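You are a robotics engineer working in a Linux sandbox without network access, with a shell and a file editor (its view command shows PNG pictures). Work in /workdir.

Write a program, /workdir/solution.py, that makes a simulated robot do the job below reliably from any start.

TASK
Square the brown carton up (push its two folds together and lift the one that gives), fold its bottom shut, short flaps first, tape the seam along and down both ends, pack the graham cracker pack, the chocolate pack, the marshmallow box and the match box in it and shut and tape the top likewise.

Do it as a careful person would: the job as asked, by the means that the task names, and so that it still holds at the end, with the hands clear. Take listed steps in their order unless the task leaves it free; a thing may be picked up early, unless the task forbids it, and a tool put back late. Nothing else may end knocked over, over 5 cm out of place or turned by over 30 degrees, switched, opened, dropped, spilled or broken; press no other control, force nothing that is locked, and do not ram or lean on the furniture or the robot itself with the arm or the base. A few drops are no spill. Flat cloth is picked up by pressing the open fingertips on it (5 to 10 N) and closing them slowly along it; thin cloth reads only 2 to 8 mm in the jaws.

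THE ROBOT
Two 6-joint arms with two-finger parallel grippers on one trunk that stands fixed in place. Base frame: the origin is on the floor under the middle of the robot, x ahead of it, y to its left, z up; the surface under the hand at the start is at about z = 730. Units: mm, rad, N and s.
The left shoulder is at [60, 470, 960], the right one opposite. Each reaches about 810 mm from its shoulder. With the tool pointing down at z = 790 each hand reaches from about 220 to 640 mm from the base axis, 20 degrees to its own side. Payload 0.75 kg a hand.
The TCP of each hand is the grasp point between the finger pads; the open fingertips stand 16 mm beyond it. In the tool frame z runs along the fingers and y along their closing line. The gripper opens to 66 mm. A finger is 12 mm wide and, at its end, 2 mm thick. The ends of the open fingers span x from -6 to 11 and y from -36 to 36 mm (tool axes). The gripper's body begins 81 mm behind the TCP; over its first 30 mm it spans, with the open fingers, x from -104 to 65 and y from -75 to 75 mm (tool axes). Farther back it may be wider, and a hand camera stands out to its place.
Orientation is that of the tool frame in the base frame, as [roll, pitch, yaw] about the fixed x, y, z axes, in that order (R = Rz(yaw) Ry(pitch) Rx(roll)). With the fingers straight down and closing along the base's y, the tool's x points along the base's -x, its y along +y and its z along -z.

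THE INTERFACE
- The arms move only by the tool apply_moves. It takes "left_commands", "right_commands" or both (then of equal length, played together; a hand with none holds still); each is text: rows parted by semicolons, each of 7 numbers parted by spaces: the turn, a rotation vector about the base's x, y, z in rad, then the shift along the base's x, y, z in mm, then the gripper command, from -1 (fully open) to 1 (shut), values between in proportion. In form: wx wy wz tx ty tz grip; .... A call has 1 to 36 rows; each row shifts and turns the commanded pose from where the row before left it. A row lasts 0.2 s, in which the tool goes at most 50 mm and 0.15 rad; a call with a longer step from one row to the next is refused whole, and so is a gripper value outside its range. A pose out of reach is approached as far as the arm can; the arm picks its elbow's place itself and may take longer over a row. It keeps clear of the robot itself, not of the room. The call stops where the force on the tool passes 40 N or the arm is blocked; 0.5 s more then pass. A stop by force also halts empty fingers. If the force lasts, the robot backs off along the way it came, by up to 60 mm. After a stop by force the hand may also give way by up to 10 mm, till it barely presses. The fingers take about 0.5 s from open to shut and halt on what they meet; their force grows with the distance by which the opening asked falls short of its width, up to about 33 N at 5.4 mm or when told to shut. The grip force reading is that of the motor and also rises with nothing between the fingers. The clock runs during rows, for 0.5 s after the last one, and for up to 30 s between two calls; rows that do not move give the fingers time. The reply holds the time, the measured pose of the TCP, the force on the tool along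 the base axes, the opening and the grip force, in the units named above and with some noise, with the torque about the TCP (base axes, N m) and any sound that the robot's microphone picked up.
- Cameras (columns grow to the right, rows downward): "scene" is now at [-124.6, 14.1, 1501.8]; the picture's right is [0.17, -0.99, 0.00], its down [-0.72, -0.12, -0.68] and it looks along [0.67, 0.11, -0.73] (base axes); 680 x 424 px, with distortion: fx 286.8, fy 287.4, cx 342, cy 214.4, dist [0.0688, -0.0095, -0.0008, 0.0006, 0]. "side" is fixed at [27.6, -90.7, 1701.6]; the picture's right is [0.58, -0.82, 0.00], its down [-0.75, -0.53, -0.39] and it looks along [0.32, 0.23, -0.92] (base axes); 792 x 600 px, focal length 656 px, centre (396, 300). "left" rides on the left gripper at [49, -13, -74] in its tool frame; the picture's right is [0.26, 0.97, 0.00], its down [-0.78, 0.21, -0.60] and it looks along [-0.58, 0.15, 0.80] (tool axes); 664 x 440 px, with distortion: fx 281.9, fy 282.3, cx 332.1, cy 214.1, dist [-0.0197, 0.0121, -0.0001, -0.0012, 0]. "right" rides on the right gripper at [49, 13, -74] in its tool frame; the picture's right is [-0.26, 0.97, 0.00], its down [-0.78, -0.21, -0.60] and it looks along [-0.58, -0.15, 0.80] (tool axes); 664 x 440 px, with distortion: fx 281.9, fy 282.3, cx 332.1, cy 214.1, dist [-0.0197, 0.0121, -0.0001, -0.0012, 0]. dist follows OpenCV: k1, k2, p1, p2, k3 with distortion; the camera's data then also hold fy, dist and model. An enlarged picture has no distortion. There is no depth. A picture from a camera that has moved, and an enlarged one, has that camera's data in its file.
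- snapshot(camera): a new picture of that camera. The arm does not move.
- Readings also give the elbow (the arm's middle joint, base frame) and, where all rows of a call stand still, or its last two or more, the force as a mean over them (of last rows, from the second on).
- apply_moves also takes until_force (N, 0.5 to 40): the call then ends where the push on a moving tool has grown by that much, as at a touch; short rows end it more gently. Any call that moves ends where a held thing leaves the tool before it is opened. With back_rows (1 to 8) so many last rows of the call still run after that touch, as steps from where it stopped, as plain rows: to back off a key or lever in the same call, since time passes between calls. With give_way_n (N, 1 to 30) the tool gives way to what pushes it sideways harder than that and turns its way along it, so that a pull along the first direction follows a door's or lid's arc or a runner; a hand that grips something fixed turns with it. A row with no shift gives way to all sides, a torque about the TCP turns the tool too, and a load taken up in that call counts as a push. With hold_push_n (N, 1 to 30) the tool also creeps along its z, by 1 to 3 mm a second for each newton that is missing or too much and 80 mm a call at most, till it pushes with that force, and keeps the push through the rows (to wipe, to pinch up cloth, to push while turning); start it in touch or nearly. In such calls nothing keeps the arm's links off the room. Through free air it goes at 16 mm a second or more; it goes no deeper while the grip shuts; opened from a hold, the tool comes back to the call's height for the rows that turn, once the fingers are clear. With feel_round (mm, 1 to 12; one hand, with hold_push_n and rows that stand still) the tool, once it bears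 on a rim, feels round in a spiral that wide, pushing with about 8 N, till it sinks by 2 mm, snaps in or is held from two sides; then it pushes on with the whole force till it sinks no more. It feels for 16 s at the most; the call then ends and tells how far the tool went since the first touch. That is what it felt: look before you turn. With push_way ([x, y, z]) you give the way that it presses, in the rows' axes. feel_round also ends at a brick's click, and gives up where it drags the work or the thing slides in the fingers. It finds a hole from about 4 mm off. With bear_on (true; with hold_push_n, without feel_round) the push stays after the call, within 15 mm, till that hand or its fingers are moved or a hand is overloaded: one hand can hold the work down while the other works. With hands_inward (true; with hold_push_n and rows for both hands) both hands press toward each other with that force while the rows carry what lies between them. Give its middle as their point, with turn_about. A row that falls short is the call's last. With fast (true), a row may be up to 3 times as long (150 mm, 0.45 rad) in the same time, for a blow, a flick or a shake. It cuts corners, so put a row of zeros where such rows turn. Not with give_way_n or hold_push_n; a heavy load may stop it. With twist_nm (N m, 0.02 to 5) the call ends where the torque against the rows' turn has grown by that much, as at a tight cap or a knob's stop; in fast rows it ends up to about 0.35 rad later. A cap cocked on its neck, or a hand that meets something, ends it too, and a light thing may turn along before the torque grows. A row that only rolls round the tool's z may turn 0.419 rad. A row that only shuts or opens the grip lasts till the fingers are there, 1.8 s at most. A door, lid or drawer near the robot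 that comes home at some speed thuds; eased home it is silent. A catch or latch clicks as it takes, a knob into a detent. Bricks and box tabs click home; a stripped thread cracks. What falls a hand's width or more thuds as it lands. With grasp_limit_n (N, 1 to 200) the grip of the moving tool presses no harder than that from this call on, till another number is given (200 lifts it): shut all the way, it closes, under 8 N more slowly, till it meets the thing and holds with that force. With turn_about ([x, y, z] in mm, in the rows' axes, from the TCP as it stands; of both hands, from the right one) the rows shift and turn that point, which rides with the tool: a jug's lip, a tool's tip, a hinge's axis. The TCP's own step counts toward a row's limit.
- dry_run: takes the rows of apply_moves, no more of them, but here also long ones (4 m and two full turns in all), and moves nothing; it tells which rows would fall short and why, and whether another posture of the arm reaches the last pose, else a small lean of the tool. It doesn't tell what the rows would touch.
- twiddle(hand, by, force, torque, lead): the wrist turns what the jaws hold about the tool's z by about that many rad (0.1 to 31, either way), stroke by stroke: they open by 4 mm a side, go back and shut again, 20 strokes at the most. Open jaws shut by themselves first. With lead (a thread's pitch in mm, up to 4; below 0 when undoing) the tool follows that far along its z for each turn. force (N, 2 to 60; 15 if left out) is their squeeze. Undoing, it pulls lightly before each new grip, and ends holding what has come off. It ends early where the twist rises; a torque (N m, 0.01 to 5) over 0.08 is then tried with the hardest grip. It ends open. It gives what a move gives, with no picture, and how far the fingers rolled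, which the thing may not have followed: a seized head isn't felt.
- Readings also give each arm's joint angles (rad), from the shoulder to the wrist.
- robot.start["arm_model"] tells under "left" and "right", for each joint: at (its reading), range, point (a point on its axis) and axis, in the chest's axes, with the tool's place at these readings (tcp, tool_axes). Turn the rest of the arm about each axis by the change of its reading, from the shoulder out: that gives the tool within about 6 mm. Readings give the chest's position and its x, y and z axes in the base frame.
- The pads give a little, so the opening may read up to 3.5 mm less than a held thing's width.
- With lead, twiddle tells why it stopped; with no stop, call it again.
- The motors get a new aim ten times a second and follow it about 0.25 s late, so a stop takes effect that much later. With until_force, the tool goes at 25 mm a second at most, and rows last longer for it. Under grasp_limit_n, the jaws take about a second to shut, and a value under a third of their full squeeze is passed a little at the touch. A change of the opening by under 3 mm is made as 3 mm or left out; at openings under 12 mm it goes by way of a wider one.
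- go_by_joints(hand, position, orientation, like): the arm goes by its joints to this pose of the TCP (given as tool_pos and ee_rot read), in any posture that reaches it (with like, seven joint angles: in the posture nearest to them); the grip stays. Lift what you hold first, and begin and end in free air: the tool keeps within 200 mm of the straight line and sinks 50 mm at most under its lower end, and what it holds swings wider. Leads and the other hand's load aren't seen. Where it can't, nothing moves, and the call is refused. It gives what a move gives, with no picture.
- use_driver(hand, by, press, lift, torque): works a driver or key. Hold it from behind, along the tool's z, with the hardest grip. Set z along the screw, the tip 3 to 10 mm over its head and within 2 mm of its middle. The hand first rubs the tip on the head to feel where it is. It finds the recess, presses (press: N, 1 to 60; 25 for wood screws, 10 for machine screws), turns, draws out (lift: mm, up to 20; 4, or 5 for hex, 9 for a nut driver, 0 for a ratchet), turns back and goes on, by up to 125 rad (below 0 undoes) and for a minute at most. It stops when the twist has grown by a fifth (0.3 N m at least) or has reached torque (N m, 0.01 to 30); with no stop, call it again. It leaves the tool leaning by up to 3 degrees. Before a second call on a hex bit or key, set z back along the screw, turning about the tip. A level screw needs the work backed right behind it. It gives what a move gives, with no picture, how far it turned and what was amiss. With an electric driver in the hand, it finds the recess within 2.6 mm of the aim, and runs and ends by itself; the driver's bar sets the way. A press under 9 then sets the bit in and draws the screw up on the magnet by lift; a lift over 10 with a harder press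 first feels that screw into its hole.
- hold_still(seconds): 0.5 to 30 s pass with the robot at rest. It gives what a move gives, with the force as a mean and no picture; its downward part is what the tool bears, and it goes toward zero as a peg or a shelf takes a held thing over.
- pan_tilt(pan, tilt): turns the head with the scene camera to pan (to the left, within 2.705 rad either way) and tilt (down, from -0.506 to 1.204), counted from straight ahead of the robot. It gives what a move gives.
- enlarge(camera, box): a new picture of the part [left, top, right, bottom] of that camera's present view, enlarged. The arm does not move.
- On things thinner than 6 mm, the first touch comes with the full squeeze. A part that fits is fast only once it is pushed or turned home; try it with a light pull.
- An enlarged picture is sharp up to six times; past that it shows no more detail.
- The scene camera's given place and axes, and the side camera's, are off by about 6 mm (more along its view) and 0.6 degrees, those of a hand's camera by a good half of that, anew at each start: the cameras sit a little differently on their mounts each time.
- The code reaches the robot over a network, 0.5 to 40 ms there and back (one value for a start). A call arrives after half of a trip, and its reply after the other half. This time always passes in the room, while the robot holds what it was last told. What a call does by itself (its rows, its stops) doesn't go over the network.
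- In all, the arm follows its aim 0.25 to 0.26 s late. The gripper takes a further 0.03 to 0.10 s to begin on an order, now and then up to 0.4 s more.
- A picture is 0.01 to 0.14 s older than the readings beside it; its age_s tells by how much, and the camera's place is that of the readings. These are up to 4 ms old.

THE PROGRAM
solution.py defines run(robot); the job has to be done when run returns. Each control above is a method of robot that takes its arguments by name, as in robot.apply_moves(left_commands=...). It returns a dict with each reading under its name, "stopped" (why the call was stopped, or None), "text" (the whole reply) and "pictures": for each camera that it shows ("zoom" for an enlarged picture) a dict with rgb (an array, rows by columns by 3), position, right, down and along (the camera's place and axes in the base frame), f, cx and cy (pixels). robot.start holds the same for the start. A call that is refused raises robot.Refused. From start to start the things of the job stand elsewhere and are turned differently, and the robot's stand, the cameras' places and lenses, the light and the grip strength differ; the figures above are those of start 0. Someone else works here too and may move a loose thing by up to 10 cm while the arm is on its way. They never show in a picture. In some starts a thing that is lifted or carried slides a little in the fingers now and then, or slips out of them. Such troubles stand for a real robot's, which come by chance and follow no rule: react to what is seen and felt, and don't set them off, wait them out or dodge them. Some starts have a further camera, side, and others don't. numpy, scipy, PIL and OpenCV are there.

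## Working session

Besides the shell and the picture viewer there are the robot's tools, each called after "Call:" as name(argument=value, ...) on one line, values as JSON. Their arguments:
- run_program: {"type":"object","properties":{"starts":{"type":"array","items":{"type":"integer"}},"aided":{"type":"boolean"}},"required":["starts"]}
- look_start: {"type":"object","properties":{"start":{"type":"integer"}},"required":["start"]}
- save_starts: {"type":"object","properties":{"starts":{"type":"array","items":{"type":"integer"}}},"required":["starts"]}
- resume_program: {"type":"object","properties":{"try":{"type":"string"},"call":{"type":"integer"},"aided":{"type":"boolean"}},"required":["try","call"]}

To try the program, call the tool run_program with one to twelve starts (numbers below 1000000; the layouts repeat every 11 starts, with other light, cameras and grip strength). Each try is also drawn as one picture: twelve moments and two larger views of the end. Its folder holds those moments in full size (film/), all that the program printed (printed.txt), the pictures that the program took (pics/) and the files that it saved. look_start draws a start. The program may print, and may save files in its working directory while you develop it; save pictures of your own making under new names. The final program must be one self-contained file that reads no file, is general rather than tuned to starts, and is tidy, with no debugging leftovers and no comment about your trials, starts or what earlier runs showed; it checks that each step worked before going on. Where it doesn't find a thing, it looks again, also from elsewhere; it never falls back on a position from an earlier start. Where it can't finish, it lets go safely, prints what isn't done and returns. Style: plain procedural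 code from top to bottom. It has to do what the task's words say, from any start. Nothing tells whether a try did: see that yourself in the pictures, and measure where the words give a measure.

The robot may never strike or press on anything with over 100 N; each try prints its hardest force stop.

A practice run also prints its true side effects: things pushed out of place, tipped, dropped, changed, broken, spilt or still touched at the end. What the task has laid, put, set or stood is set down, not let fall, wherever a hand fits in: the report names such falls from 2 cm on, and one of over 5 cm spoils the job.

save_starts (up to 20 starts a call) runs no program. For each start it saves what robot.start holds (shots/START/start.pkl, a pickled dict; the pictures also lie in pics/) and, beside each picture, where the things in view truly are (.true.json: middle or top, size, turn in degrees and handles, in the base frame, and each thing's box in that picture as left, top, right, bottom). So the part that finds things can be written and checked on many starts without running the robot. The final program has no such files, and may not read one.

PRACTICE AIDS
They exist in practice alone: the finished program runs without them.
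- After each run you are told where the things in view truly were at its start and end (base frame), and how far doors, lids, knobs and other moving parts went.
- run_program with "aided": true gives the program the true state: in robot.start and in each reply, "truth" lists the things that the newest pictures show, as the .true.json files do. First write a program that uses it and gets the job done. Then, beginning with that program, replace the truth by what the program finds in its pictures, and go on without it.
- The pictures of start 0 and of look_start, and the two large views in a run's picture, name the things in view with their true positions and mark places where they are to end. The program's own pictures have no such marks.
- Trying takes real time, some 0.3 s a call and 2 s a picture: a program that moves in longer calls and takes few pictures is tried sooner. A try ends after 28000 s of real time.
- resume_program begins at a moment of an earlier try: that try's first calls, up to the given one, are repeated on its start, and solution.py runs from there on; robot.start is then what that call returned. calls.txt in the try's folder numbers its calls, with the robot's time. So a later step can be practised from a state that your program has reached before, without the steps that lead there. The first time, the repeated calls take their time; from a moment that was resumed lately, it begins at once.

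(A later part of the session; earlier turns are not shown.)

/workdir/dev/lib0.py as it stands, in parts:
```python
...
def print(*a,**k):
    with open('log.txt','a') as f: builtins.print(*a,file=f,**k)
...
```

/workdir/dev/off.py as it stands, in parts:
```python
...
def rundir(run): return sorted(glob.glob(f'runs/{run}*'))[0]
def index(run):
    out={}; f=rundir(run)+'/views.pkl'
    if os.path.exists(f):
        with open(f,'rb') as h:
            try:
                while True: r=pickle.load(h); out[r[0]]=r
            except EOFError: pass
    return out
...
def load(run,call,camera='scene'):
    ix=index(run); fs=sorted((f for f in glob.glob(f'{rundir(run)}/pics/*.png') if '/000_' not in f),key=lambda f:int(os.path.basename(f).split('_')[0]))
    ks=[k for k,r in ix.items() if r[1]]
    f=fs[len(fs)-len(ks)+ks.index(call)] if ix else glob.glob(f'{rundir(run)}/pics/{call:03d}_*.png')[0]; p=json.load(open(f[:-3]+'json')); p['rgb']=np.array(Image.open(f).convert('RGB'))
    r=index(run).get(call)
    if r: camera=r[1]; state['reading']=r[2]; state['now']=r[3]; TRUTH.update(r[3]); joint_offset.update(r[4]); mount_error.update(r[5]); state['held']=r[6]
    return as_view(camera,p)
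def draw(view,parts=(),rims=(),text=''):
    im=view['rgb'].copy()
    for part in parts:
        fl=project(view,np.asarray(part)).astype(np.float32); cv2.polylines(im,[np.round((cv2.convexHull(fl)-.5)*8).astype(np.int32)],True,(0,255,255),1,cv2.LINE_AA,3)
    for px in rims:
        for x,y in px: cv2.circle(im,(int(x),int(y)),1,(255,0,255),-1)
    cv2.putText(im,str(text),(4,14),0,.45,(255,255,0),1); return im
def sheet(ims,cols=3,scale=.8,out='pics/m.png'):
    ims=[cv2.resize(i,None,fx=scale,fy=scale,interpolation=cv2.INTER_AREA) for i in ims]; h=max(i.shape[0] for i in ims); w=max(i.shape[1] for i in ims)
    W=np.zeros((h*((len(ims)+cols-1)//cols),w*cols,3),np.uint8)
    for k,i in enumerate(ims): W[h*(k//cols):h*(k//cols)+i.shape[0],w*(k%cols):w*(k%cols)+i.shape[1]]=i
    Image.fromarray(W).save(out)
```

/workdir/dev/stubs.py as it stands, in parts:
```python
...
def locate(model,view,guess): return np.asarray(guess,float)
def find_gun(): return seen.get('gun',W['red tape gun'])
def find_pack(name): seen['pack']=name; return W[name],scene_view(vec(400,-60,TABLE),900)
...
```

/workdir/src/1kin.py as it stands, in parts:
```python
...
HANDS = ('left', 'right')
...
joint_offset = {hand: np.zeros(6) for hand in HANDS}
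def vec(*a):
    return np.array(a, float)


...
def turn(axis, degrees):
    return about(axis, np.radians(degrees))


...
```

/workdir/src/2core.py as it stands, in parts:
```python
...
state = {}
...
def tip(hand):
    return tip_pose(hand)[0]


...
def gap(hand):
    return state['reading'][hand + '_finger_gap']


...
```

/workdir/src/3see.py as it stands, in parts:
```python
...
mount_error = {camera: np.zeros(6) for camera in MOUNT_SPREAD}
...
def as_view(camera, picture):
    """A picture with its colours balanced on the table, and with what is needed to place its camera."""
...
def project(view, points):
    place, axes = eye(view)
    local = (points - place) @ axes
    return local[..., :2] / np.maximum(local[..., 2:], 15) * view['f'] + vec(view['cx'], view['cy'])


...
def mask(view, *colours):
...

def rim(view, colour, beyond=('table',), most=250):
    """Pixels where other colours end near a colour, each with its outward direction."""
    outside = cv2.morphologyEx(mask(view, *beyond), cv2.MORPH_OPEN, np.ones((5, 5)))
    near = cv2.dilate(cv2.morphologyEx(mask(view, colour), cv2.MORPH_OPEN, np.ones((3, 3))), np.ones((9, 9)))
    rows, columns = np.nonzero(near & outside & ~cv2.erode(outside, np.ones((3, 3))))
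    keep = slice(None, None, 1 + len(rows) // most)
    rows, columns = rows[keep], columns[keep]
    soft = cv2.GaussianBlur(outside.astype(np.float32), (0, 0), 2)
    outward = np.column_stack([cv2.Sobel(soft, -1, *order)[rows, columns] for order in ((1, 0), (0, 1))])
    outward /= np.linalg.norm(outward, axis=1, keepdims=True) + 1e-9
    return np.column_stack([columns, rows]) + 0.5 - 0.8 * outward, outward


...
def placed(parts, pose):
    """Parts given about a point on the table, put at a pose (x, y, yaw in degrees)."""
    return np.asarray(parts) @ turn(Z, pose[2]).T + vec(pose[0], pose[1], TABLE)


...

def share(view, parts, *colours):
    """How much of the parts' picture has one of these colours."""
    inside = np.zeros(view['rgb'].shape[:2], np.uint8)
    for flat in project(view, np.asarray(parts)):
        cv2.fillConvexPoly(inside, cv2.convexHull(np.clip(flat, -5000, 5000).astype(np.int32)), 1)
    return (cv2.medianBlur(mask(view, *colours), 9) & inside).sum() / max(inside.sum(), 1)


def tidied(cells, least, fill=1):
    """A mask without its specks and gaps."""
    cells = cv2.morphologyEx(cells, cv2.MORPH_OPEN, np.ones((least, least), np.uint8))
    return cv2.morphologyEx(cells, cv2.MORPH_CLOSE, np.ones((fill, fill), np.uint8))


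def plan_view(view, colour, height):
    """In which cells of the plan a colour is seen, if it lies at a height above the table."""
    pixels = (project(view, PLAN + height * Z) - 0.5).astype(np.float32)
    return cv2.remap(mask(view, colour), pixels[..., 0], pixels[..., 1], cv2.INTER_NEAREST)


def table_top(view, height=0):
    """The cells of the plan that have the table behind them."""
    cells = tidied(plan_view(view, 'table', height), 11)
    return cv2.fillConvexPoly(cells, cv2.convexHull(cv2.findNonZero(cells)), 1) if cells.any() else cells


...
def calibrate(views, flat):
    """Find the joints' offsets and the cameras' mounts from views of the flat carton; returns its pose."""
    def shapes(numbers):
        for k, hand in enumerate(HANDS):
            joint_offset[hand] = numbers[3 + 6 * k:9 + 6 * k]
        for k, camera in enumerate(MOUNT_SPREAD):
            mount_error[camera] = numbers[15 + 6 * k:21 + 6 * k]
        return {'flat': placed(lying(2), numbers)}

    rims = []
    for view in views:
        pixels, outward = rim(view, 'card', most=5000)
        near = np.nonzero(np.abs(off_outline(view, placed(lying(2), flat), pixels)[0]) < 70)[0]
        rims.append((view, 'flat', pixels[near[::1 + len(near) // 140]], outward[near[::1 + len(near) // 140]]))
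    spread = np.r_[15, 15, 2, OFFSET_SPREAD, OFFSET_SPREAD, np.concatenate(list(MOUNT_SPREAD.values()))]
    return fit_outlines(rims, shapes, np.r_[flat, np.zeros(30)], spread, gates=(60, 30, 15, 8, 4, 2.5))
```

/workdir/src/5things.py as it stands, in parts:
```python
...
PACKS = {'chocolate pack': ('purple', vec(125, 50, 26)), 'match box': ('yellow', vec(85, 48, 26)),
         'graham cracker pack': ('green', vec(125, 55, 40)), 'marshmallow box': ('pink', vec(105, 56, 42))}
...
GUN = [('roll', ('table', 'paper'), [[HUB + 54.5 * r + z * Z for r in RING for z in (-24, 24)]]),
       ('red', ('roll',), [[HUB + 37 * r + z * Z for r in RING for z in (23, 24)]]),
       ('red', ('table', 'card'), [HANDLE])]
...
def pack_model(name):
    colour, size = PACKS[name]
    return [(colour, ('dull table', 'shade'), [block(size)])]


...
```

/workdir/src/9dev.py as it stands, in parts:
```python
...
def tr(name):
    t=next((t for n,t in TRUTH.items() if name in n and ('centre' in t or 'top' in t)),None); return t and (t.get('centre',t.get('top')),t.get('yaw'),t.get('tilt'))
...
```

```bash
cd /workdir; ls -d runs/* | tail -12; for r in runs/*s17* runs/*s20* ; do echo $r; done 2>/dev/null | tail -4; grep -h "locate left" runs/097*/log.txt | awk '{print}' | cut -c1-150 | head -150
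```

```text
runs/094_start11
runs/095_start11
runs/096_start11
runs/097_start13
runs/097_start14
runs/097_start15
runs/097_start16
runs/097_start17
runs/097_start18
runs/097_start19
runs/097_start20
runs/097_start21
runs/*s17*
runs/*s20*
   locate left purple [402.9 163.9  84. ] [0.2 1.  0.4] 201 [42.  0.]
   locate left purple [402.9 163.6  84.8] [0.2 0.8 0.4] 185 [43.  0.]
   locate left yellow [526.1  87.7 178.1] [0.4 0.4 0.9] 124 [93.  1.]
   locate left yellow [526.3  88.1 178.1] [0.3 0.3 0.7] 142 [91.  1.]
   locate left pink [638.5 259.5  76.6] [0.3 0.3 0.5] 151 [98.  0.]
   locate left pink [639.  260.1  76.4] [0.2 0.2 0.4] 213 [96.  0.]
   locate left purple [341.6 236.6  90.8] [ 0.3 20.   0.4] 141 [27.  2.]
   locate left purple [341.9 232.9  90.8] [0.2 1.2 0.4] 180 [27.  0.]
   locate left purple [341.7 233.4  88.8] [0.4 0.9 0.8] 112 [28.  1.]
   locate left yellow [551.6 191.9 175.2] [0.4 0.4 0.8] 149 [95.  0.]
   locate left yellow [552.2 192.9 176.9] [0.5 0.3 0.6] 155 [92.  0.]
   locate left green [486.5 310.8  13.3] [0.6 0.3 0.4] 212 [62.  1.]
   locate left green [485.5 310.5  13. ] [0.5 0.2 0.3] 194 [64.  1.]
   locate left pink [597.9 411.4  -0.2] [0.3 0.3 0.5] 148 [97.  0.]
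   locate left pink [598.2 411.1  -0.1] [0.3 0.2 0.4] 205 [97.  0.]
   locate left purple [406.2 211.2  89.5] [0.3 0.3 0.5] 145 [47.  0.]
   locate left purple [405.4 211.1  89.3] [0.2 0.2 0.3] 177 [51.  0.]
   locate left yellow [575.5 119.8  82.5] [0.3 0.3 0.6] 203 [91.  1.]
   locate left yellow [576.8 118.8  82.6] [0.3 0.2 0.5] 164 [89.  1.]
   locate left purple [392.9 290.9  89.4] [0.3 0.3 0.4] 200 [74.  1.]
   locate left purple [392.2 290.9  89.3] [0.2 0.3 0.3] 212 [76.  2.]
   locate left yellow [479.6 351.1  90.8] [0.3 0.3 0.7] 170 [57.  1.]
   locate left yellow [480.1 351.1  89.7] [0.3 0.2 0.5] 185 [61.  0.]
   locate left green [311.6 294.1  81.3] [0.3 0.5 0.4] 146 [37. 13.]
   locate left green [311.8 294.9  81.2] [0.3 0.3 0.4] 125 [43. 18.]
   locate left green [311.2 289.   78.8] [0.3 0.3 0.4] 164 [39. 10.]
   locate left green [311.5 289.6  78.5] [0.4 0.3 0.6] 84 [43. 18.]
   locate left pink [526.9 265.6  67.7] [0.3 0.2 0.4] 240 [94.  1.]
   locate left pink [527.8 265.4  67.7] [0.2 0.2 0.4] 195 [94.  1.]
   locate left purple [416.3 204.5  83.7] [0.3 0.8 0.6] 131 [53.  0.]
   locate left purple [415.8 203.3  83.5] [0.2 0.3 0.4] 156 [53.  1.]
   locate left yellow [582.  167.6  38.2] [0.3 0.3 0.6] 196 [91.  1.]
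   locate left yellow [581.7 166.7  38. ] [0.3 0.3 0.4] 231 [88.  1.]
   locate left purple [418.3 356.6  91.1] [0.3 0.6 0.5] 190 [75.  0.]
   locate left purple [418.1 354.9  91. ] [0.2 0.6 0.3] 211 [79.  0.]
   locate left yellow [440.  230.3 180.6] [0.3 0.3 0.7] 216 [93.  0.]
   locate left yellow [439.6 229.5 180.6] [0.4 0.3 0.6] 156 [90.  0.]
   locate left green [315.1 277.5  63.7] [0.4 0.5 0.4] 130 [49. 14.]
   locate left green [315.5 278.2  64. ] [0.4 0.5 0.4] 117 [53. 12.]
   locate left pink [537.4 287.5  20.1] [0.3 0.3 0.5] 158 [97.  0.]
   locate left pink [536.6 286.9  20.2] [0.2 0.2 0.3] 229 [96.  0.]
   locate left purple [331.6 306.3  90.6] [0.3 0.3 0.5] 205 [64.  0.]
   locate left purple [331.7 306.   90.7] [0.3 0.2 0.4] 190 [66.  0.]
   locate left yellow [452.  219.    6.6] [0.4 0.3 0.6] 213 [92.  1.]
   locate left yellow [452.5 222.5   6.4] [0.5 0.3 0.6] 108 [91.  2.]
   locate left green [230.8 278.   99.5] [0.3 0.3 0.5] 189 [72.  3.]
   locate left green [231.4 277.2  99.8] [0.2 0.2 0.4] 202 [74.  3.]
   locate left green [230.5 278.   99.3] [0.3 0.3 0.4] 185 [73.  3.]
   locate left green [232.2 277.  100.3] [0.3 0.3 0.4] 153 [74.  3.]
   locate left purple [343.  249.8  86.8] [0.3 0.4 0.4] 167 [67.  0.]
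   locate left purple [342.6 249.6  86.9] [0.2 0.3 0.3] 180 [68.  2.]
   locate left yellow [576.3 256.2 101.8] [0.6 0.6 1.4] 110 [53.  1.]
   locate left yellow [574.  259.7  99.2] [0.8 0.3 1.3] 136 [49.  1.]
   locate left green [249.8 255.8  94.8] [0.3 0.7 0.5] 96 [23. 27.]
   locate left green [250.6 255.3  94. ] [0.3 0.8 0.6] 92 [25. 25.]
   locate left green [250.2 262.5  94. ] [0.3 1.1 0.5] 89 [27. 27.]
   locate left green [250.4 262.7  94. ] [0.4 1.3 0.6] 83 [26. 27.]
   locate left yellow [603.8 213.4  84.9] [0.4 0.4 0.8] 137 [92.  1.]
   locate left yellow [604.3 213.4  85.8] [0.3 0.4 0.6] 178 [90.  2.]
   locate left purple [403.7 224.6  86.3] [0.3 0.6 0.4] 154 [63.  0.]
   locate left purple [404.1 224.5  86.6] [0.2 0.5 0.4] 171 [58.  0.]
   locate left yellow [601.1 330.9  90.7] [0.3 0.5 0.7] 142 [93.  0.]
   locate left yellow [601.7 329.9  90.4] [0.3 0.3 0.6] 150 [88.  0.]
   locate left green [297.1 286.1  96.1] [0.4 0.6 0.6] 150 [53.  2.]
   locate left green [295.2 285.2  97.8] [0.2 0.6 0.3] 155 [55.  5.]
   locate left pink [484.7 291.7  85. ] [0.3 0.4 0.6] 140 [96.  0.]
   locate left pink [484.4 290.9  84.8] [0.2 0.2 0.4] 205 [93.  1.]
   locate left yellow [539.2  76.4  75.4] [0.4 0.3 0.6] 222 [92.  1.]
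   locate left yellow [539.1  76.7  75.9] [0.3 0.2 0.5] 168 [92.  1.]
   locate left yellow [542.3  78.6  76.5] [0.3 0.3 0.6] 185 [94.  0.]
   locate left yellow [541.9  79.2  76.3] [0.2 0.2 0.5] 179 [92.  1.]
   locate left purple [374.3 246.2  91.6] [0.3 0.2 0.4] 188 [60.  1.]
   locate left purple [374.5 246.3  91.7] [0.2 0.2 0.3] 207 [64.  1.]
   locate left yellow [460.2 231.5  90.8] [0.4 0.4 0.8] 150 [54.  1.]
   locate left yellow [458.8 232.4  89.7] [0.3 0.3 0.5] 111 [56.  2.]
   locate left green [292.9 311.5  79.3] [0.4 1.  0.6] 133 [28. 15.]
   locate left green [292.5 313.1  79.5] [0.3 0.4 0.4] 103 [39. 19.]
   locate left green [292.9 312.8  79.5] [0.4 0.6 0.5] 124 [30. 15.]
   locate left green [292.5 313.1  79.5] [0.2 0.4 0.3] 144 [39. 19.]
   locate left green [292.8 312.7  79.3] [0.4 0.6 0.6] 133 [30. 14.]
   locate left green [292.4 313.   79.5] [0.3 0.3 0.4] 107 [39. 19.]
   locate left green [293.1 312.8  79.2] [0.4 0.5 0.5] 141 [31. 14.]
   locate left green [292.8 312.6  79.8] [0.3 0.3 0.4] 104 [37. 18.]
   locate left yellow [665.5 266.   36.5] [0.4 0.3 0.7] 141 [91.  1.]
   locate left yellow [664.8 265.1  36.9] [0.4 0.4 0.4] 190 [90.  1.]
   locate left purple [423.  303.5  97.1] [0.3 0.5 0.4] 176 [73.  0.]
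   locate left purple [423.2 303.4  97.3] [0.2 0.3 0.3] 211 [75.  0.]
   locate left yellow [605.7 370.1 178.4] [0.3 0.3 0.7] 216 [94.  0.]
   locate left yellow [605.8 369.5 178.2] [0.3 0.3 0.5] 214 [92.  1.]
   locate left green [317.7 270.8  77.1] [0.4 0.4 0.5] 107 [38. 10.]
   locate left green [317.8 271.   77. ] [0.3 0.3 0.4] 123 [46. 14.]
   locate left pink [513.2 249.4  91.2] [0.3 0.3 0.5] 196 [92.  0.]
   locate left pink [514.  249.6  91.1] [0.2 0.3 0.3] 216 [88.  0.]
```

```bash
cd /workdir; cat > /tmp/g.py <<'E'
exec(open('/workdir/dev/off.py').read())
import re
ims=[]
for run in ('097_start17','097_start20','097_start13','097_start14','097_start21'):
    ix=index(run)
    L=[l for l in open(rundir(run)+'/log.txt') if 'locate left' in l]
    # hand views of left after survey
    ks=[k for k,r in ix.items() if r[1]=='left']
    print(run,len(ks),len(L),ks[10:])
E
python3 /tmp/g.py; grep -n "locate left\|==" runs/097_start17/log.txt | cut -c1-120
```

```text
097_start17 22 8 [408, 410, 430, 445, 452, 457, 478, 490, 497, 509, 523, 534]
097_start20 30 16 [97, 100, 131, 138, 507, 514, 527, 543, 554, 561, 581, 597, 604, 609, 620, 622, 636, 639, 649, 656]
097_start13 33 15 [86, 91, 117, 124, 151, 158, 523, 534, 541, 556, 572, 584, 591, 616, 628, 636, 641, 660, 676, 688, 693, 711, 726]
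097_start14 32 14 [85, 88, 105, 111, 457, 459, 482, 498, 508, 515, 531, 542, 551, 553, 574, 576, 596, 607, 619, 626, 645, 659]
097_start21 28 10 [80, 85, 405, 407, 423, 439, 451, 458, 477, 490, 497, 501, 516, 532, 544, 551, 568, 584]
1:== survey call 2 t 1.6
4:== make_room call 55 t 114.7
19:== insist(square) call 85 t 146.5
32:== insist(stand_up) call 149 t 256.0
36:== insist(fold_flaps) call 165 t 293.3
48:== tape_seam call 215 t 409.9
74:== turn_over call 323 t 605.5
88:== pack call 367 t 697.0
97:   locate left purple [343.  249.8  86.8] [0.3 0.4 0.4] 167 [67.  0.]
98:   locate left purple [342.6 249.6  86.9] [0.2 0.3 0.3] 180 [68.  2.]
107:   locate left yellow [576.3 256.2 101.8] [0.6 0.6 1.4] 110 [53.  1.]
108:   locate left yellow [574.  259.7  99.2] [0.8 0.3 1.3] 136 [49.  1.]
117:   locate left green [249.8 255.8  94.8] [0.3 0.7 0.5] 96 [23. 27.]
123:   locate left green [250.6 255.3  94. ] [0.3 0.8 0.6] 92 [25. 25.]
129:   locate left green [250.2 262.5  94. ] [0.3 1.1 0.5] 89 [27. 27.]
135:   locate left green [250.4 262.7  94. ] [0.4 1.3 0.6] 83 [26. 27.]
```

```bash
cd /workdir; cat > /tmp/g.py <<'E'
exec(open('/workdir/dev/off.py').read())
ims=[]
for run,k,name,pose in (('097_start17',497,'graham cracker pack',(249.8,255.8,94.8)),('097_start17',523,'graham cracker pack',(250.2,262.5,94)),('097_start20',609,'graham cracker pack',(292.5,313,79.5)),('097_start13',523,'chocolate pack',(341.6,236.6,90.8))):
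    v=load(run,k); m=pack_model(name); parts=placed(m[0][2],pose)
    im=draw(v,parts,[rim(v,m[0][0],m[0][1])[0]],f'{run} {k}')
    c=project(v,placed(20*Z,pose)); x0=int(np.clip(c[0]-200,0,im.shape[1]-400)); y0=int(np.clip(c[1]-170,0,im.shape[0]-340))
    mk=np.zeros_like(im); mk[mask(v,'dull table')>0]=(0,120,0); mk[mask(v,'shade')>0]=(0,0,200); mk[mask(v,m[0][0])>0]=(255,255,0)
    print(im.shape,v['level'],tr(name))
    ims+= [im[y0:y0+340,x0:x0+400],mk[y0:y0+340,x0:x0+400]]
sheet(ims,4,1.0)
E
python3 /tmp/g.py
```

```text
(441, 664, 3) 0.40858495 ([253.0, 255.0, 750.0], -87.0, 0)
(441, 664, 3) 0.37273595 ([253.0, 255.0, 750.0], -87.0, 0)
(441, 664, 3) 0.44674587 ([296.0, 313.0, 750.0], 79.0, 0)
(441, 664, 3) 0.43656057 ([342.0, 234.0, 743.0], -89.0, 0)
```

View /workdir/pics/m.png

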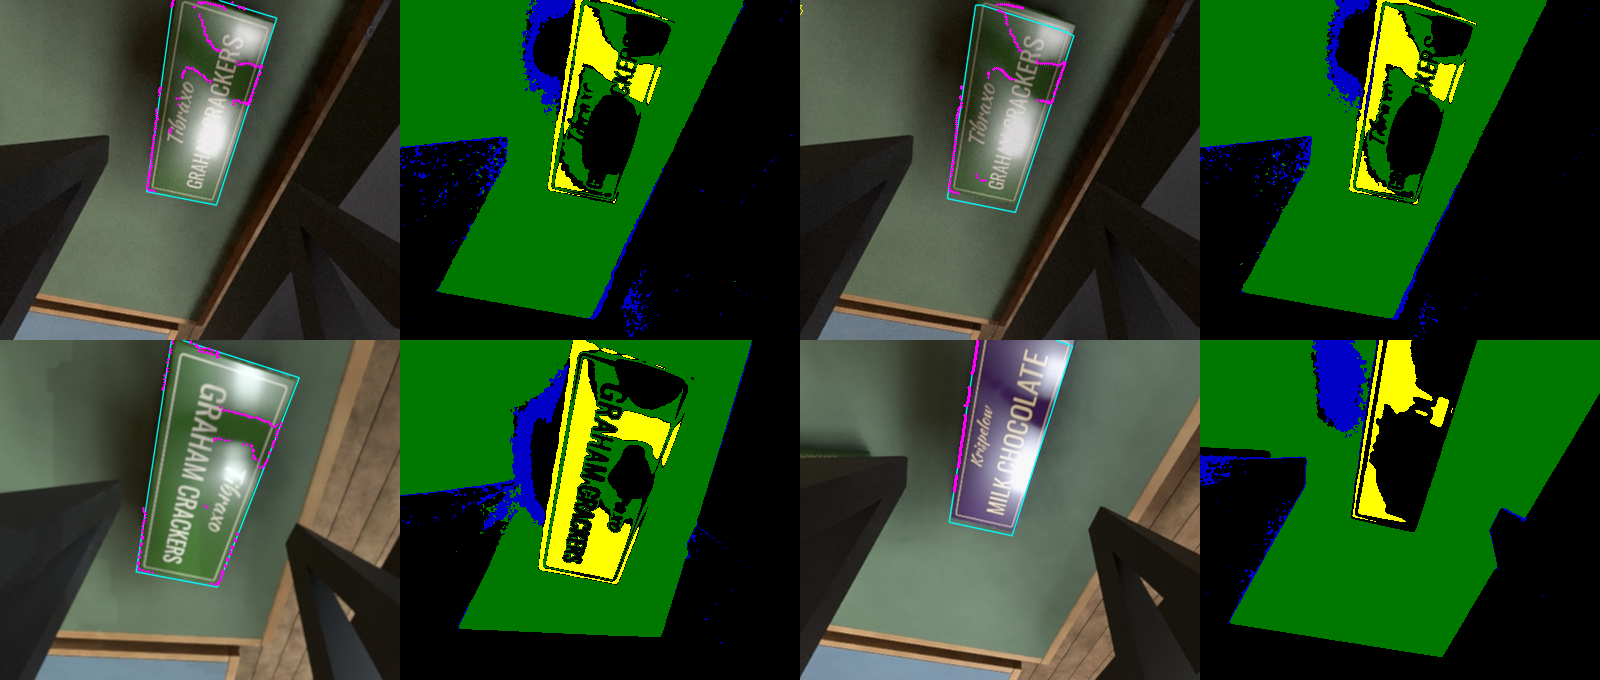

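```bash
cd /workdir; cat > dev/packset.py <<'E'
# collects hand views of packs from aided runs into /tmp/packset.pkl
exec(open('/workdir/dev/off.py').read())
out=[]
for d in sorted(glob.glob('runs/09[0-9]*')+glob.glob('runs/1[0-9][0-9]*')):
    run=d[5:]; ix=index(run)
    fs=sorted((f for f in glob.glob(f'{d}/pics/*.png') if '/000_' not in f),key=lambda f:int(os.path.basename(f).split('_')[0])); ks=[k for k,r in ix.items() if r[1]]
    for k,r in ix.items():
        if r[1] not in HANDS: continue
        state['reading']=r[2]; joint_offset.update(r[4]); t=tip(r[1])
        for n,x in r[3].items():
            name=next((p for p in PACKS if p in n),None) if r[1]=='left' else ('gun' if n.endswith('tape gun') else None)
            if name and 'centre' in x and x['centre'][2]<765 and x.get('tilt',0)<3 and np.linalg.norm(t[:2]-x['centre'][:2])<(30 if name!='gun' else 90) and 790<t[2]<880 and r[2][r[1]+'_finger_gap']>60:
                f=fs[len(fs)-len(ks)+ks.index(k)]
                out.append((run,k,name,vec(*x['centre'][:2],x['yaw']),f,r,t[2]-730))
pickle.dump(out,open('/tmp/packset.pkl','wb')); print(len(out),{n:sum(o[2]==n for o in out) for n in list(PACKS)+['gun']})
E
python3 dev/packset.py
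cat > dev/packtest.py <<'E'
exec(open('/workdir/dev/off.py').read())
from multiprocessing import Pool
def note(*a): state['last']=a
def getview(o):
    run,k,name,true,f,r,h=o
    p=json.load(open(f[:-3]+'json')); p['rgb']=np.array(Image.open(f).convert('RGB')); state['reading']=r[2]; joint_offset.update(r[4]); mount_error.update(r[5]); return as_view(r[1],p)
def one(o):
    run,k,name,true,f,r,h=o; v=getview(o); rng=np.random.default_rng(k); m=GUN if name=='gun' else pack_model(name)
    res=[]
    for t in range(3):
        g=true+rng.normal(size=3)*(5,5,2); p=locate(m,v,g)
        res.append(None if p is None else np.r_[(turn(Z,true[2]).T@np.r_[p[:2]-true[:2],0])[:2],p[2]-true[2]])
    last=state['last']
    wrong=[]
    for t in range(3):
        a=rng.uniform(0,6.28); g=true+np.r_[rng.uniform(40,100)*vec(np.cos(a),np.sin(a)),rng.normal()*10]; p=locate(m,v,g)
        if p is not None and (np.linalg.norm(p[:2]-true[:2])>15): wrong.append(np.round(p-true).tolist())
    return res,wrong,last
if __name__=='__main__':
    S=pickle.load(open('/tmp/packset.pkl','rb'))
    with Pool(8) as P: R=P.map(one,S)
    for name in list(PACKS)+['gun']:
        E=np.array([e for o,(res,_,_) in zip(S,R) if o[2]==name for e in res if e is not None]); n=sum(3 for o in S if o[2]==name)
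        print(name,'ok',len(E),'/',n,'mean',E.mean(0),'sd',E.std(0),'max',np.abs(E).max(0),'false',sum(len(w) for o,(_,w,_) in zip(S,R) if o[2]==name))
    for o,(res,w,last) in zip(S,R):
        if any(e is None for e in res) or w or np.ptp(res,axis=0).max()>3: print(o[0],o[1],o[2][:6],round(o[6]),[None if e is None else np.round(e).tolist() for e in res],w,*last[4:])
E
nproc; OMP_NUM_THREADS=1 python3 -W ignore dev/packtest.py | cut -c1-230
```

```text
229 {'chocolate pack': 40, 'match box': 49, 'graham cracker pack': 44, 'marshmallow box': 18, 'gun': 78}
2
chocolate pack ok 90 / 120 mean [ 0.9  0.7 -0.1] sd [2.6 4.8 0.9] max [5.8 9.4 2.5] false 11
match box ok 120 / 147 mean [0.3 0.3 0.6] sd [3.2 4.6 1.5] max [7.  8.9 4.7] false 1
graham cracker pack ok 72 / 132 mean [ 0.   0.8 -0.2] sd [2.4 4.5 0.7] max [4.6 9.3 1.7] false 3
marshmallow box ok 54 / 54 mean [ 0.5 -1.8 -0.2] sd [4.1 3.4 0.9] max [6.6 7.7 2.4] false 3
gun ok 225 / 234 mean [2.6 1.7 0.3] sd [6.7 3.5 0.8] max [18.4 11.2  3.3] false 13
091_start8 432 chocol 121 [[-0.0, -0.0, -0.0], [-0.0, -0.0, -0.0], [-0.0, -0.0, -0.0]] [[-2.0, 85.0, -3.0]] [0.3 0.4 0.5] 165 [69.  0.]
093_start11 352 gun 125 [[18.0, -1.0, -0.0], [18.0, -1.0, -0.0], [18.0, -1.0, -0.0]] [[11.0, 15.0, -0.0]] [0.4 0.4 0.2] 284 [75.  1.]
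093_start11 355 gun 80 [[8.0, -1.0, -0.0], [8.0, -1.0, -0.0], [8.0, -1.0, -0.0]] [[15.0, 18.0, -1.0]] [0.3 0.3 0.2] 166 [75.  1.]
093_start11 468 gun 125 [[18.0, -0.0, 0.0], [18.0, -0.0, 0.0], [18.0, -0.0, 0.0]] [[10.0, 15.0, 0.0]] [0.4 0.4 0.2] 289 [76.  0.]
093_start11 478 gun 81 [[11.0, -0.0, 0.0], [11.0, -0.0, 0.0], [11.0, -0.0, 0.0]] [[13.0, 16.0, -0.0]] [0.3 0.3 0.2] 225 [78.  1.]
093_start12 269 gun 80 [None, [3.0, 6.0, -1.0], None] [] [1.9 0.8 3.2] 125 [61. 15.]
093_start12 281 gun 82 [[6.0, 5.0, -1.0], [6.0, 5.0, -1.0], [6.0, 5.0, -1.0]] [[-46.0, -59.0, -2.0]] [0.4 0.4 0.2] 233 [80.  0.]
093_start12 512 chocol 99 [None, None, None] [] [20. 20. 10.] 0 [51.  0.]
093_start12 551 match  96 [None, None, None] [] [20. 20. 10.] 0 [82.  0.]
093_start12 584 graham 96 [None, None, None] [] [ 1.3 20.   7.2] 11 [38.  1.]
093_start12 624 graham 133 [None, None, None] [] [20. 20. 10.] 0 [0. 0.]
093_start12 703 gun 80 [[5.0, 4.0, -1.0], [5.0, 4.0, -1.0], [5.0, 4.0, -1.0]] [[9.0, 15.0, -2.0]] [0.6 0.4 0.3] 146 [78.  0.]
097_start13 64 gun 77 [[1.0, 3.0, 1.0], [1.0, 3.0, 1.0], [1.0, 3.0, 1.0]] [[18.0, -14.0, -10.0]] [0.3 0.2 0.1] 451 [87.  0.]
097_start13 86 chocol 122 [[1.0, -0.0, 0.0], [1.0, -0.0, 0.0], [1.0, -0.0, 0.0]] [[3.0, 29.0, 0.0], [4.0, 34.0, 0.0]] [0.2 1.  0.4] 201 [42.  0.]
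097_start13 344 gun 126 [[2.0, 3.0, 0.0], [2.0, 3.0, 0.0], [2.0, 3.0, 0.0]] [[16.0, 0.0, -7.0]] [0.4 0.3 0.2] 321 [85.  0.]
097_start13 350 gun 80 [[-0.0, 3.0, 1.0], [-0.0, 3.0, 1.0], [-0.0, 3.0, 1.0]] [[24.0, 30.0, -1.0]] [0.4 0.3 0.1] 265 [84.  1.]
097_start13 523 chocol 122 [None, None, None] [[-1.0, 25.0, -0.0]] [ 0.3 20.   0.4] 141 [27.  2.]
097_start13 572 chocol 97 [None, None, None] [] [20. 20. 10.] 0 [40.  0.]
097_start13 628 match  93 [None, None, None] [] [20. 20. 10.] 0 [76.  0.]
097_start13 636 graham 133 [[-2.0, 0.0, 0.0], [-2.0, 0.0, 0.0], [-2.0, 0.0, 0.0]] [[21.0, 5.0, 0.0]] [0.6 0.3 0.4] 212 [62.  1.]
097_start13 676 graham 99 [None, None, None] [] [ 7.6 20.   9.2] 4 [63.  0.]
097_start13 688 marshm 131 [[-4.0, 0.0, -0.0], [-4.0, 0.0, -0.0], [-4.0, 0.0, -0.0]] [[-38.0, 1.0, -0.0]] [0.3 0.3 0.5] 148 [97.  0.]
097_start13 726 graham 136 [None, None, None] [] [20.   2.   9.8] 6 [3. 0.]
097_start13 832 gun 80 [[-0.0, 3.0, 0.0], [-0.0, 2.0, 0.0], [-0.0, 2.0, 0.0]] [[24.0, 31.0, -2.0]] [0.4 0.3 0.2] 264 [84.  1.]
097_start13 944 gun 79 [[0.0, 3.0, 1.0], [0.0, 3.0, 1.0], [0.0, 3.0, 1.0]] [[-16.0, -20.0, 1.0]] [0.4 0.3 0.1] 272 [85.  1.]
097_start13 1051 gun 78 [[1.0, 3.0, 1.0], None, [1.0, 3.0, 1.0]] [] [0.4 0.4 0.2] 419 [88.  0.]
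097_start14 60 gun 78 [[-11.0, 4.0, -0.0], [-11.0, 4.0, -0.0], [-11.0, 4.0, -0.0]] [[-67.0, -33.0, 3.0]] [0.3 0.3 0.2] 359 [82.  0.]
097_start14 459 chocol 77 [[3.0, -7.0, -1.0], [3.0, -7.0, -1.0], [3.0, -7.0, -1.0]] [[-7.0, -22.0, -1.0], [-7.0, -22.0, -1.0]] [0.2 0.3 0.3] 212 [76.  2.]
097_start14 498 chocol 97 [None, None, None] [] [20. 20. 10.] 0 [50.  0.]
097_start14 542 match  96 [None, None, None] [] [20. 20. 10.] 0 [58.  0.]
097_start14 607 graham 100 [None, None, None] [] [ 1.2 20.  10. ] 4 [36.  9.]
097_start14 659 graham 136 [None, None, None] [] [20. 20. 10.] 0 [0. 0.]
097_start15 92 chocol 122 [[0.0, 9.0, 1.0], [0.0, 9.0, 1.0], [0.0, 9.0, 1.0]] [[4.0, -43.0, 0.0]] [0.3 0.8 0.6] 131 [54.  0.]
097_start15 298 gun 79 [[4.0, -3.0, 0.0], None, [4.0, -3.0, 0.0]] [] [0.3 0.2 0.1] 264 [75.  1.]
097_start15 473 chocol 77 [[2.0, 8.0, 1.0], [2.0, 8.0, 1.0], [2.0, 8.0, 1.0]] [[8.0, -16.0, 1.0]] [0.2 0.6 0.3] 210 [79.  0.]
097_start15 502 chocol 96 [None, None, None] [] [20. 20. 10.] 0 [47.  0.]
097_start15 549 match  97 [None, None, None] [] [20. 20. 10.] 0 [86.  0.]
097_start15 595 graham 98 [None, None, None] [] [ 0.6 20.   3.7] 42 [40.  6.]
097_start15 647 graham 139 [None, None, None] [] [20. 20. 10.] 0 [0. 0.]
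097_start15 839 gun 121 [[3.0, -4.0, 1.0], None, [3.0, -4.0, 1.0]] [] [0.5 0.4 0.4] 232 [81.  0.]
097_start16 432 chocol 77 [[1.0, -2.0, -1.0], [1.0, -2.0, -1.0], [1.0, -2.0, -1.0]] [[-2.0, 86.0, -2.0]] [0.3 0.2 0.4] 190 [66.  0.]
097_start16 464 chocol 100 [None, None, None] [] [20. 20. 10.] 0 [46.  0.]
097_start16 511 match  96 [None, None, None] [] [20. 20. 10.] 0 [79.  0.]
097_start16 520 graham 132 [[1.0, -2.0, -2.0], [1.0, -2.0, -2.0], [1.0, -2.0, -2.0]] [[1.0, -21.0, -2.0]] [0.3 0.3 0.5] 189 [72.  3.]
097_start16 560 graham 89 [[2.0, -1.0, -1.0], [2.0, -1.0, -1.0], [2.0, -1.0, -1.0]] [[-14.0, 72.0, -1.0]] [0.3 0.3 0.4] 153 [74.  3.]
097_start17 222 gun 125 [[3.0, -2.0, 0.0], None, [3.0, -2.0, 0.0]] [] [0.3 0.3 0.2] 356 [78.  1.]
097_start17 410 chocol 77 [[-2.0, -2.0, 1.0], [-2.0, -2.0, 1.0], [-2.0, -2.0, 1.0]] [[-3.0, -30.0, 1.0]] [0.2 0.3 0.3] 180 [68.  2.]
097_start17 445 chocol 99 [None, None, None] [] [20. 20. 10.] 0 [56.  0.]
097_start17 490 match  96 [None, None, None] [] [20. 20. 10.] 0 [71.  0.]
097_start17 497 graham 133 [None, None, None] [] [0.4 1.1 0.6] 92 [21. 34.]
097_start17 509 graham 134 [None, None, None] [] [0.3 0.8 0.6] 92 [25. 25.]
097_start17 523 graham 133 [None, None, None] [] [0.4 1.5 0.5] 89 [26. 30.]
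097_start17 534 graham 133 [None, None, None] [] [0.4 1.3 0.6] 83 [26. 27.]
097_start18 577 chocol 97 [None, None, None] [] [20. 20. 10.] 0 [20.  0.]
097_start18 616 match  94 [None, None, None] [] [20. 20. 10.] 0 [65.  0.]
097_start18 661 graham 98 [None, None, None] [] [20. 20. 10.] 0 [45.  0.]
097_start18 670 marshm 133 [[0.0, -8.0, 1.0], [0.0, -8.0, 1.0], [0.0, -8.0, 1.0]] [[9.0, 18.0, 1.0]] [0.3 0.4 0.6] 140 [96.  0.]
097_start18 674 marshm 88 [[-0.0, -7.0, 1.0], [-0.0, -7.0, 1.0], [-0.0, -7.0, 1.0]] [[14.0, 56.0, -2.0]] [0.2 0.2 0.4] 205 [93.  1.]
097_start18 701 graham 138 [None, None, None] [] [20. 20. 10.] 0 [0. 0.]
097_start18 884 gun 123 [None, None, None] [] [1.8 0.7 3.1] 240 [69.  0.]
097_start20 131 match  126 [[2.0, 2.0, 0.0], [2.0, 2.0, 0.0], [2.0, 2.0, 0.0]] [[-6.0, -18.0, 1.0]] [0.3 0.3 0.6] 185 [94.  0.]
097_start20 507 chocol 121 [[-2.0, -3.0, 1.0], [-2.0, -3.0, 1.0], [-2.0, -3.0, 1.0]] [[-5.0, 71.0, 0.0]] [0.3 0.2 0.4] 188 [60.  1.]
097_start20 543 chocol 98 [None, None, None] [] [20. 20. 10.] 0 [47.  0.]
097_start20 597 match  97 [None, None, None] [] [20. 20. 10.] 0 [83.  0.]
097_start20 609 graham 89 [None, None, None] [] [0.3 0.4 0.4] 103 [39. 19.]
097_start20 622 graham 88 [None, None, None] [] [0.2 0.4 0.3] 144 [39. 19.]
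097_start20 639 graham 88 [None, None, None] [] [0.3 0.3 0.4] 107 [39. 19.]
097_start20 656 graham 89 [None, None, None] [] [0.3 0.3 0.4] 104 [37. 18.]
097_start21 439 chocol 99 [None, None, None] [] [20. 20. 10.] 0 [52.  0.]
097_start21 490 match  96 [None, None, None] [] [20. 20. 10.] 0 [91.  0.]
097_start21 532 graham 97 [None, None, None] [] [20. 20. 10.] 0 [42.  6.]
097_start21 584 graham 137 [None, None, None] [] [20. 20. 10.] 0 [0. 0.]
097_start21 663 gun 81 [[6.0, -1.0, 1.0], [6.0, -1.0, 1.0], [6.0, -1.0, 1.0]] [[31.0, 35.0, -2.0]] [0.4 0.3 0.1] 243 [82.  0.]
```

```bash
cd /workdir; cp -r src /tmp/src_097; python3 - <<'E'
import sys; sys.path.insert(0,'dev'); from sub import sub
sub('dev/packset.py',("and r[2][r[1]+'_finger_gap']>60:","and r[2][r[1]+'_finger_gap']>60 and not (name!='gun' and abs(x['centre'][1])<60 and x['centre'][0]<480):"))
sub('dev/packtest.py',("p=locate(m,v,g)\n        if p is not None and (np","p=locate(m,v,g); p=p if p is None else locate(m,v,p)\n        if p is not None and (np"),(">15): wrong",">22): wrong"),("for t in range(3):\n        a=","for t in range(5):\n        a="),("Pool(8)","Pool(2)"))
sub('src/3see.py',
("""def rim(view, colour, beyond=('table',), most=250):
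    \"\"\"Pixels where other colours end near a colour, each with its outward direction.\"\"\"
    outside = cv2.morphologyEx(mask(view, *beyond), cv2.MORPH_OPEN, np.ones((5, 5)))
    near = cv2.dilate(cv2.morphologyEx(mask(view, colour), cv2.MORPH_OPEN, np.ones((3, 3))), np.ones((9, 9)))
""","""def tidied(cells, least, fill=1):
    \"\"\"A mask without its specks and gaps.\"\"\"
    cells = cv2.morphologyEx(cells, cv2.MORPH_OPEN, np.ones((least, least), np.uint8))
    return cv2.morphologyEx(cells, cv2.MORPH_CLOSE, np.ones((fill, fill), np.uint8))


def stretches(view, colours, area):
    \"\"\"The patches of these colours that are larger than an area, in pixels.\"\"\"
    _, labels, stats, _ = cv2.connectedComponentsWithStats(tidied(mask(view, *colours), 5))
    return ((labels > 0) & (stats[:, cv2.CC_STAT_AREA] > area)[labels]).astype(np.uint8)


def rim(view, colours, beyond=('table',), most=250, area=0):
    \"\"\"Pixels where the colours beyond a thing end near its own, each with its outward direction.\"\"\"
    outside = stretches(view, beyond, area)
    near = cv2.dilate(tidied(mask(view, *colours), 3), np.ones((9, 9)))
"""),
("""def share(view, parts, *colours):
    \"\"\"How much of the parts' picture has one of these colours.\"\"\"
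    inside = np.zeros(view['rgb'].shape[:2], np.uint8)
    for flat in project(view, np.asarray(parts)):
        cv2.fillConvexPoly(inside, cv2.convexHull(np.clip(flat, -5000, 5000).astype(np.int32)), 1)
    return (cv2.medianBlur(mask(view, *colours), 9) & inside).sum() / max(inside.sum(), 1)


def tidied(cells, least, fill=1):
    \"\"\"A mask without its specks and gaps.\"\"\"
    cells = cv2.morphologyEx(cells, cv2.MORPH_OPEN, np.ones((least, least), np.uint8))
    return cv2.morphologyEx(cells, cv2.MORPH_CLOSE, np.ones((fill, fill), np.uint8))
""","""def silhouette(view, parts):
    inside = np.zeros(view['rgb'].shape[:2], np.uint8)
    for flat in project(view, np.asarray(parts)):
        cv2.fillConvexPoly(inside, cv2.convexHull(np.clip(flat, -5000, 5000).astype(np.int32)), 1)
    return inside


def share(inside, found):
    \"\"\"How much of one mask another one covers.\"\"\"
    return (found & inside).sum() / max(inside.sum(), 1)
"""),
("rim(view, 'card', most=5000)","rim(view, ('card',), most=5000)"))
E
grep -n "share(\|rim(" src/*.py dev/stubs.py dev/mock.py | cut -c1-200
```

```text
src/3see.py:102:def rim(view, colours, beyond=('table',), most=250, area=0):
src/3see.py:180:def share(inside, found):
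src/3see.py:218:        pixels, outward = rim(view, ('card',), most=5000)
src/4survey.py:80:                pose, _, count = fit_outlines([(view, 0, *rim(view, 'card'))], lambda pose: [placed(lying(2), pose)], guess, (20, 20, 5))
src/5things.py:22:    rims = [(view, k, *rim(view, colour, beyond)) for k, (colour, beyond, _) in enumerate(model)]
src/5things.py:25:    there = share(view, parts, model[-1][0]) > 0.15 and share(view, parts, 'dull table') < 0.18 and doubt.max() < 3
src/5things.py:26:    note('   locate', view['camera'], model[-1][0], pose, doubt, count, np.round(100 * vec(share(view, parts, model[-1][0]), share(view, parts, 'dull table'))))
src/5things.py:147:                 and share(view, placed([block(size * vec(1, 1, 0) + vec(24, 36, 1))], spot), 'table') > 0.95]
src/6square.py:16:    rims = [(view, 0, *rim(view, 'card', ('table', 'paper')))]
src/7flaps.py:32:    rims = [(view, 0, *rim(view, 'card', ('table', 'paper'), most=500))]
src/7flaps.py:36:    empty = share(view, placed(shapes[shape], pose), 'table')
dev/stubs.py:4:def rim(*a,**k): return np.zeros((100,2)),np.zeros((100,2))
dev/stubs.py:13:def share(view,parts,*c):
dev/stubs.py:47:def share(view,parts,*c): return 0. if len(parts)==5 else _share(view,parts,*c)
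```

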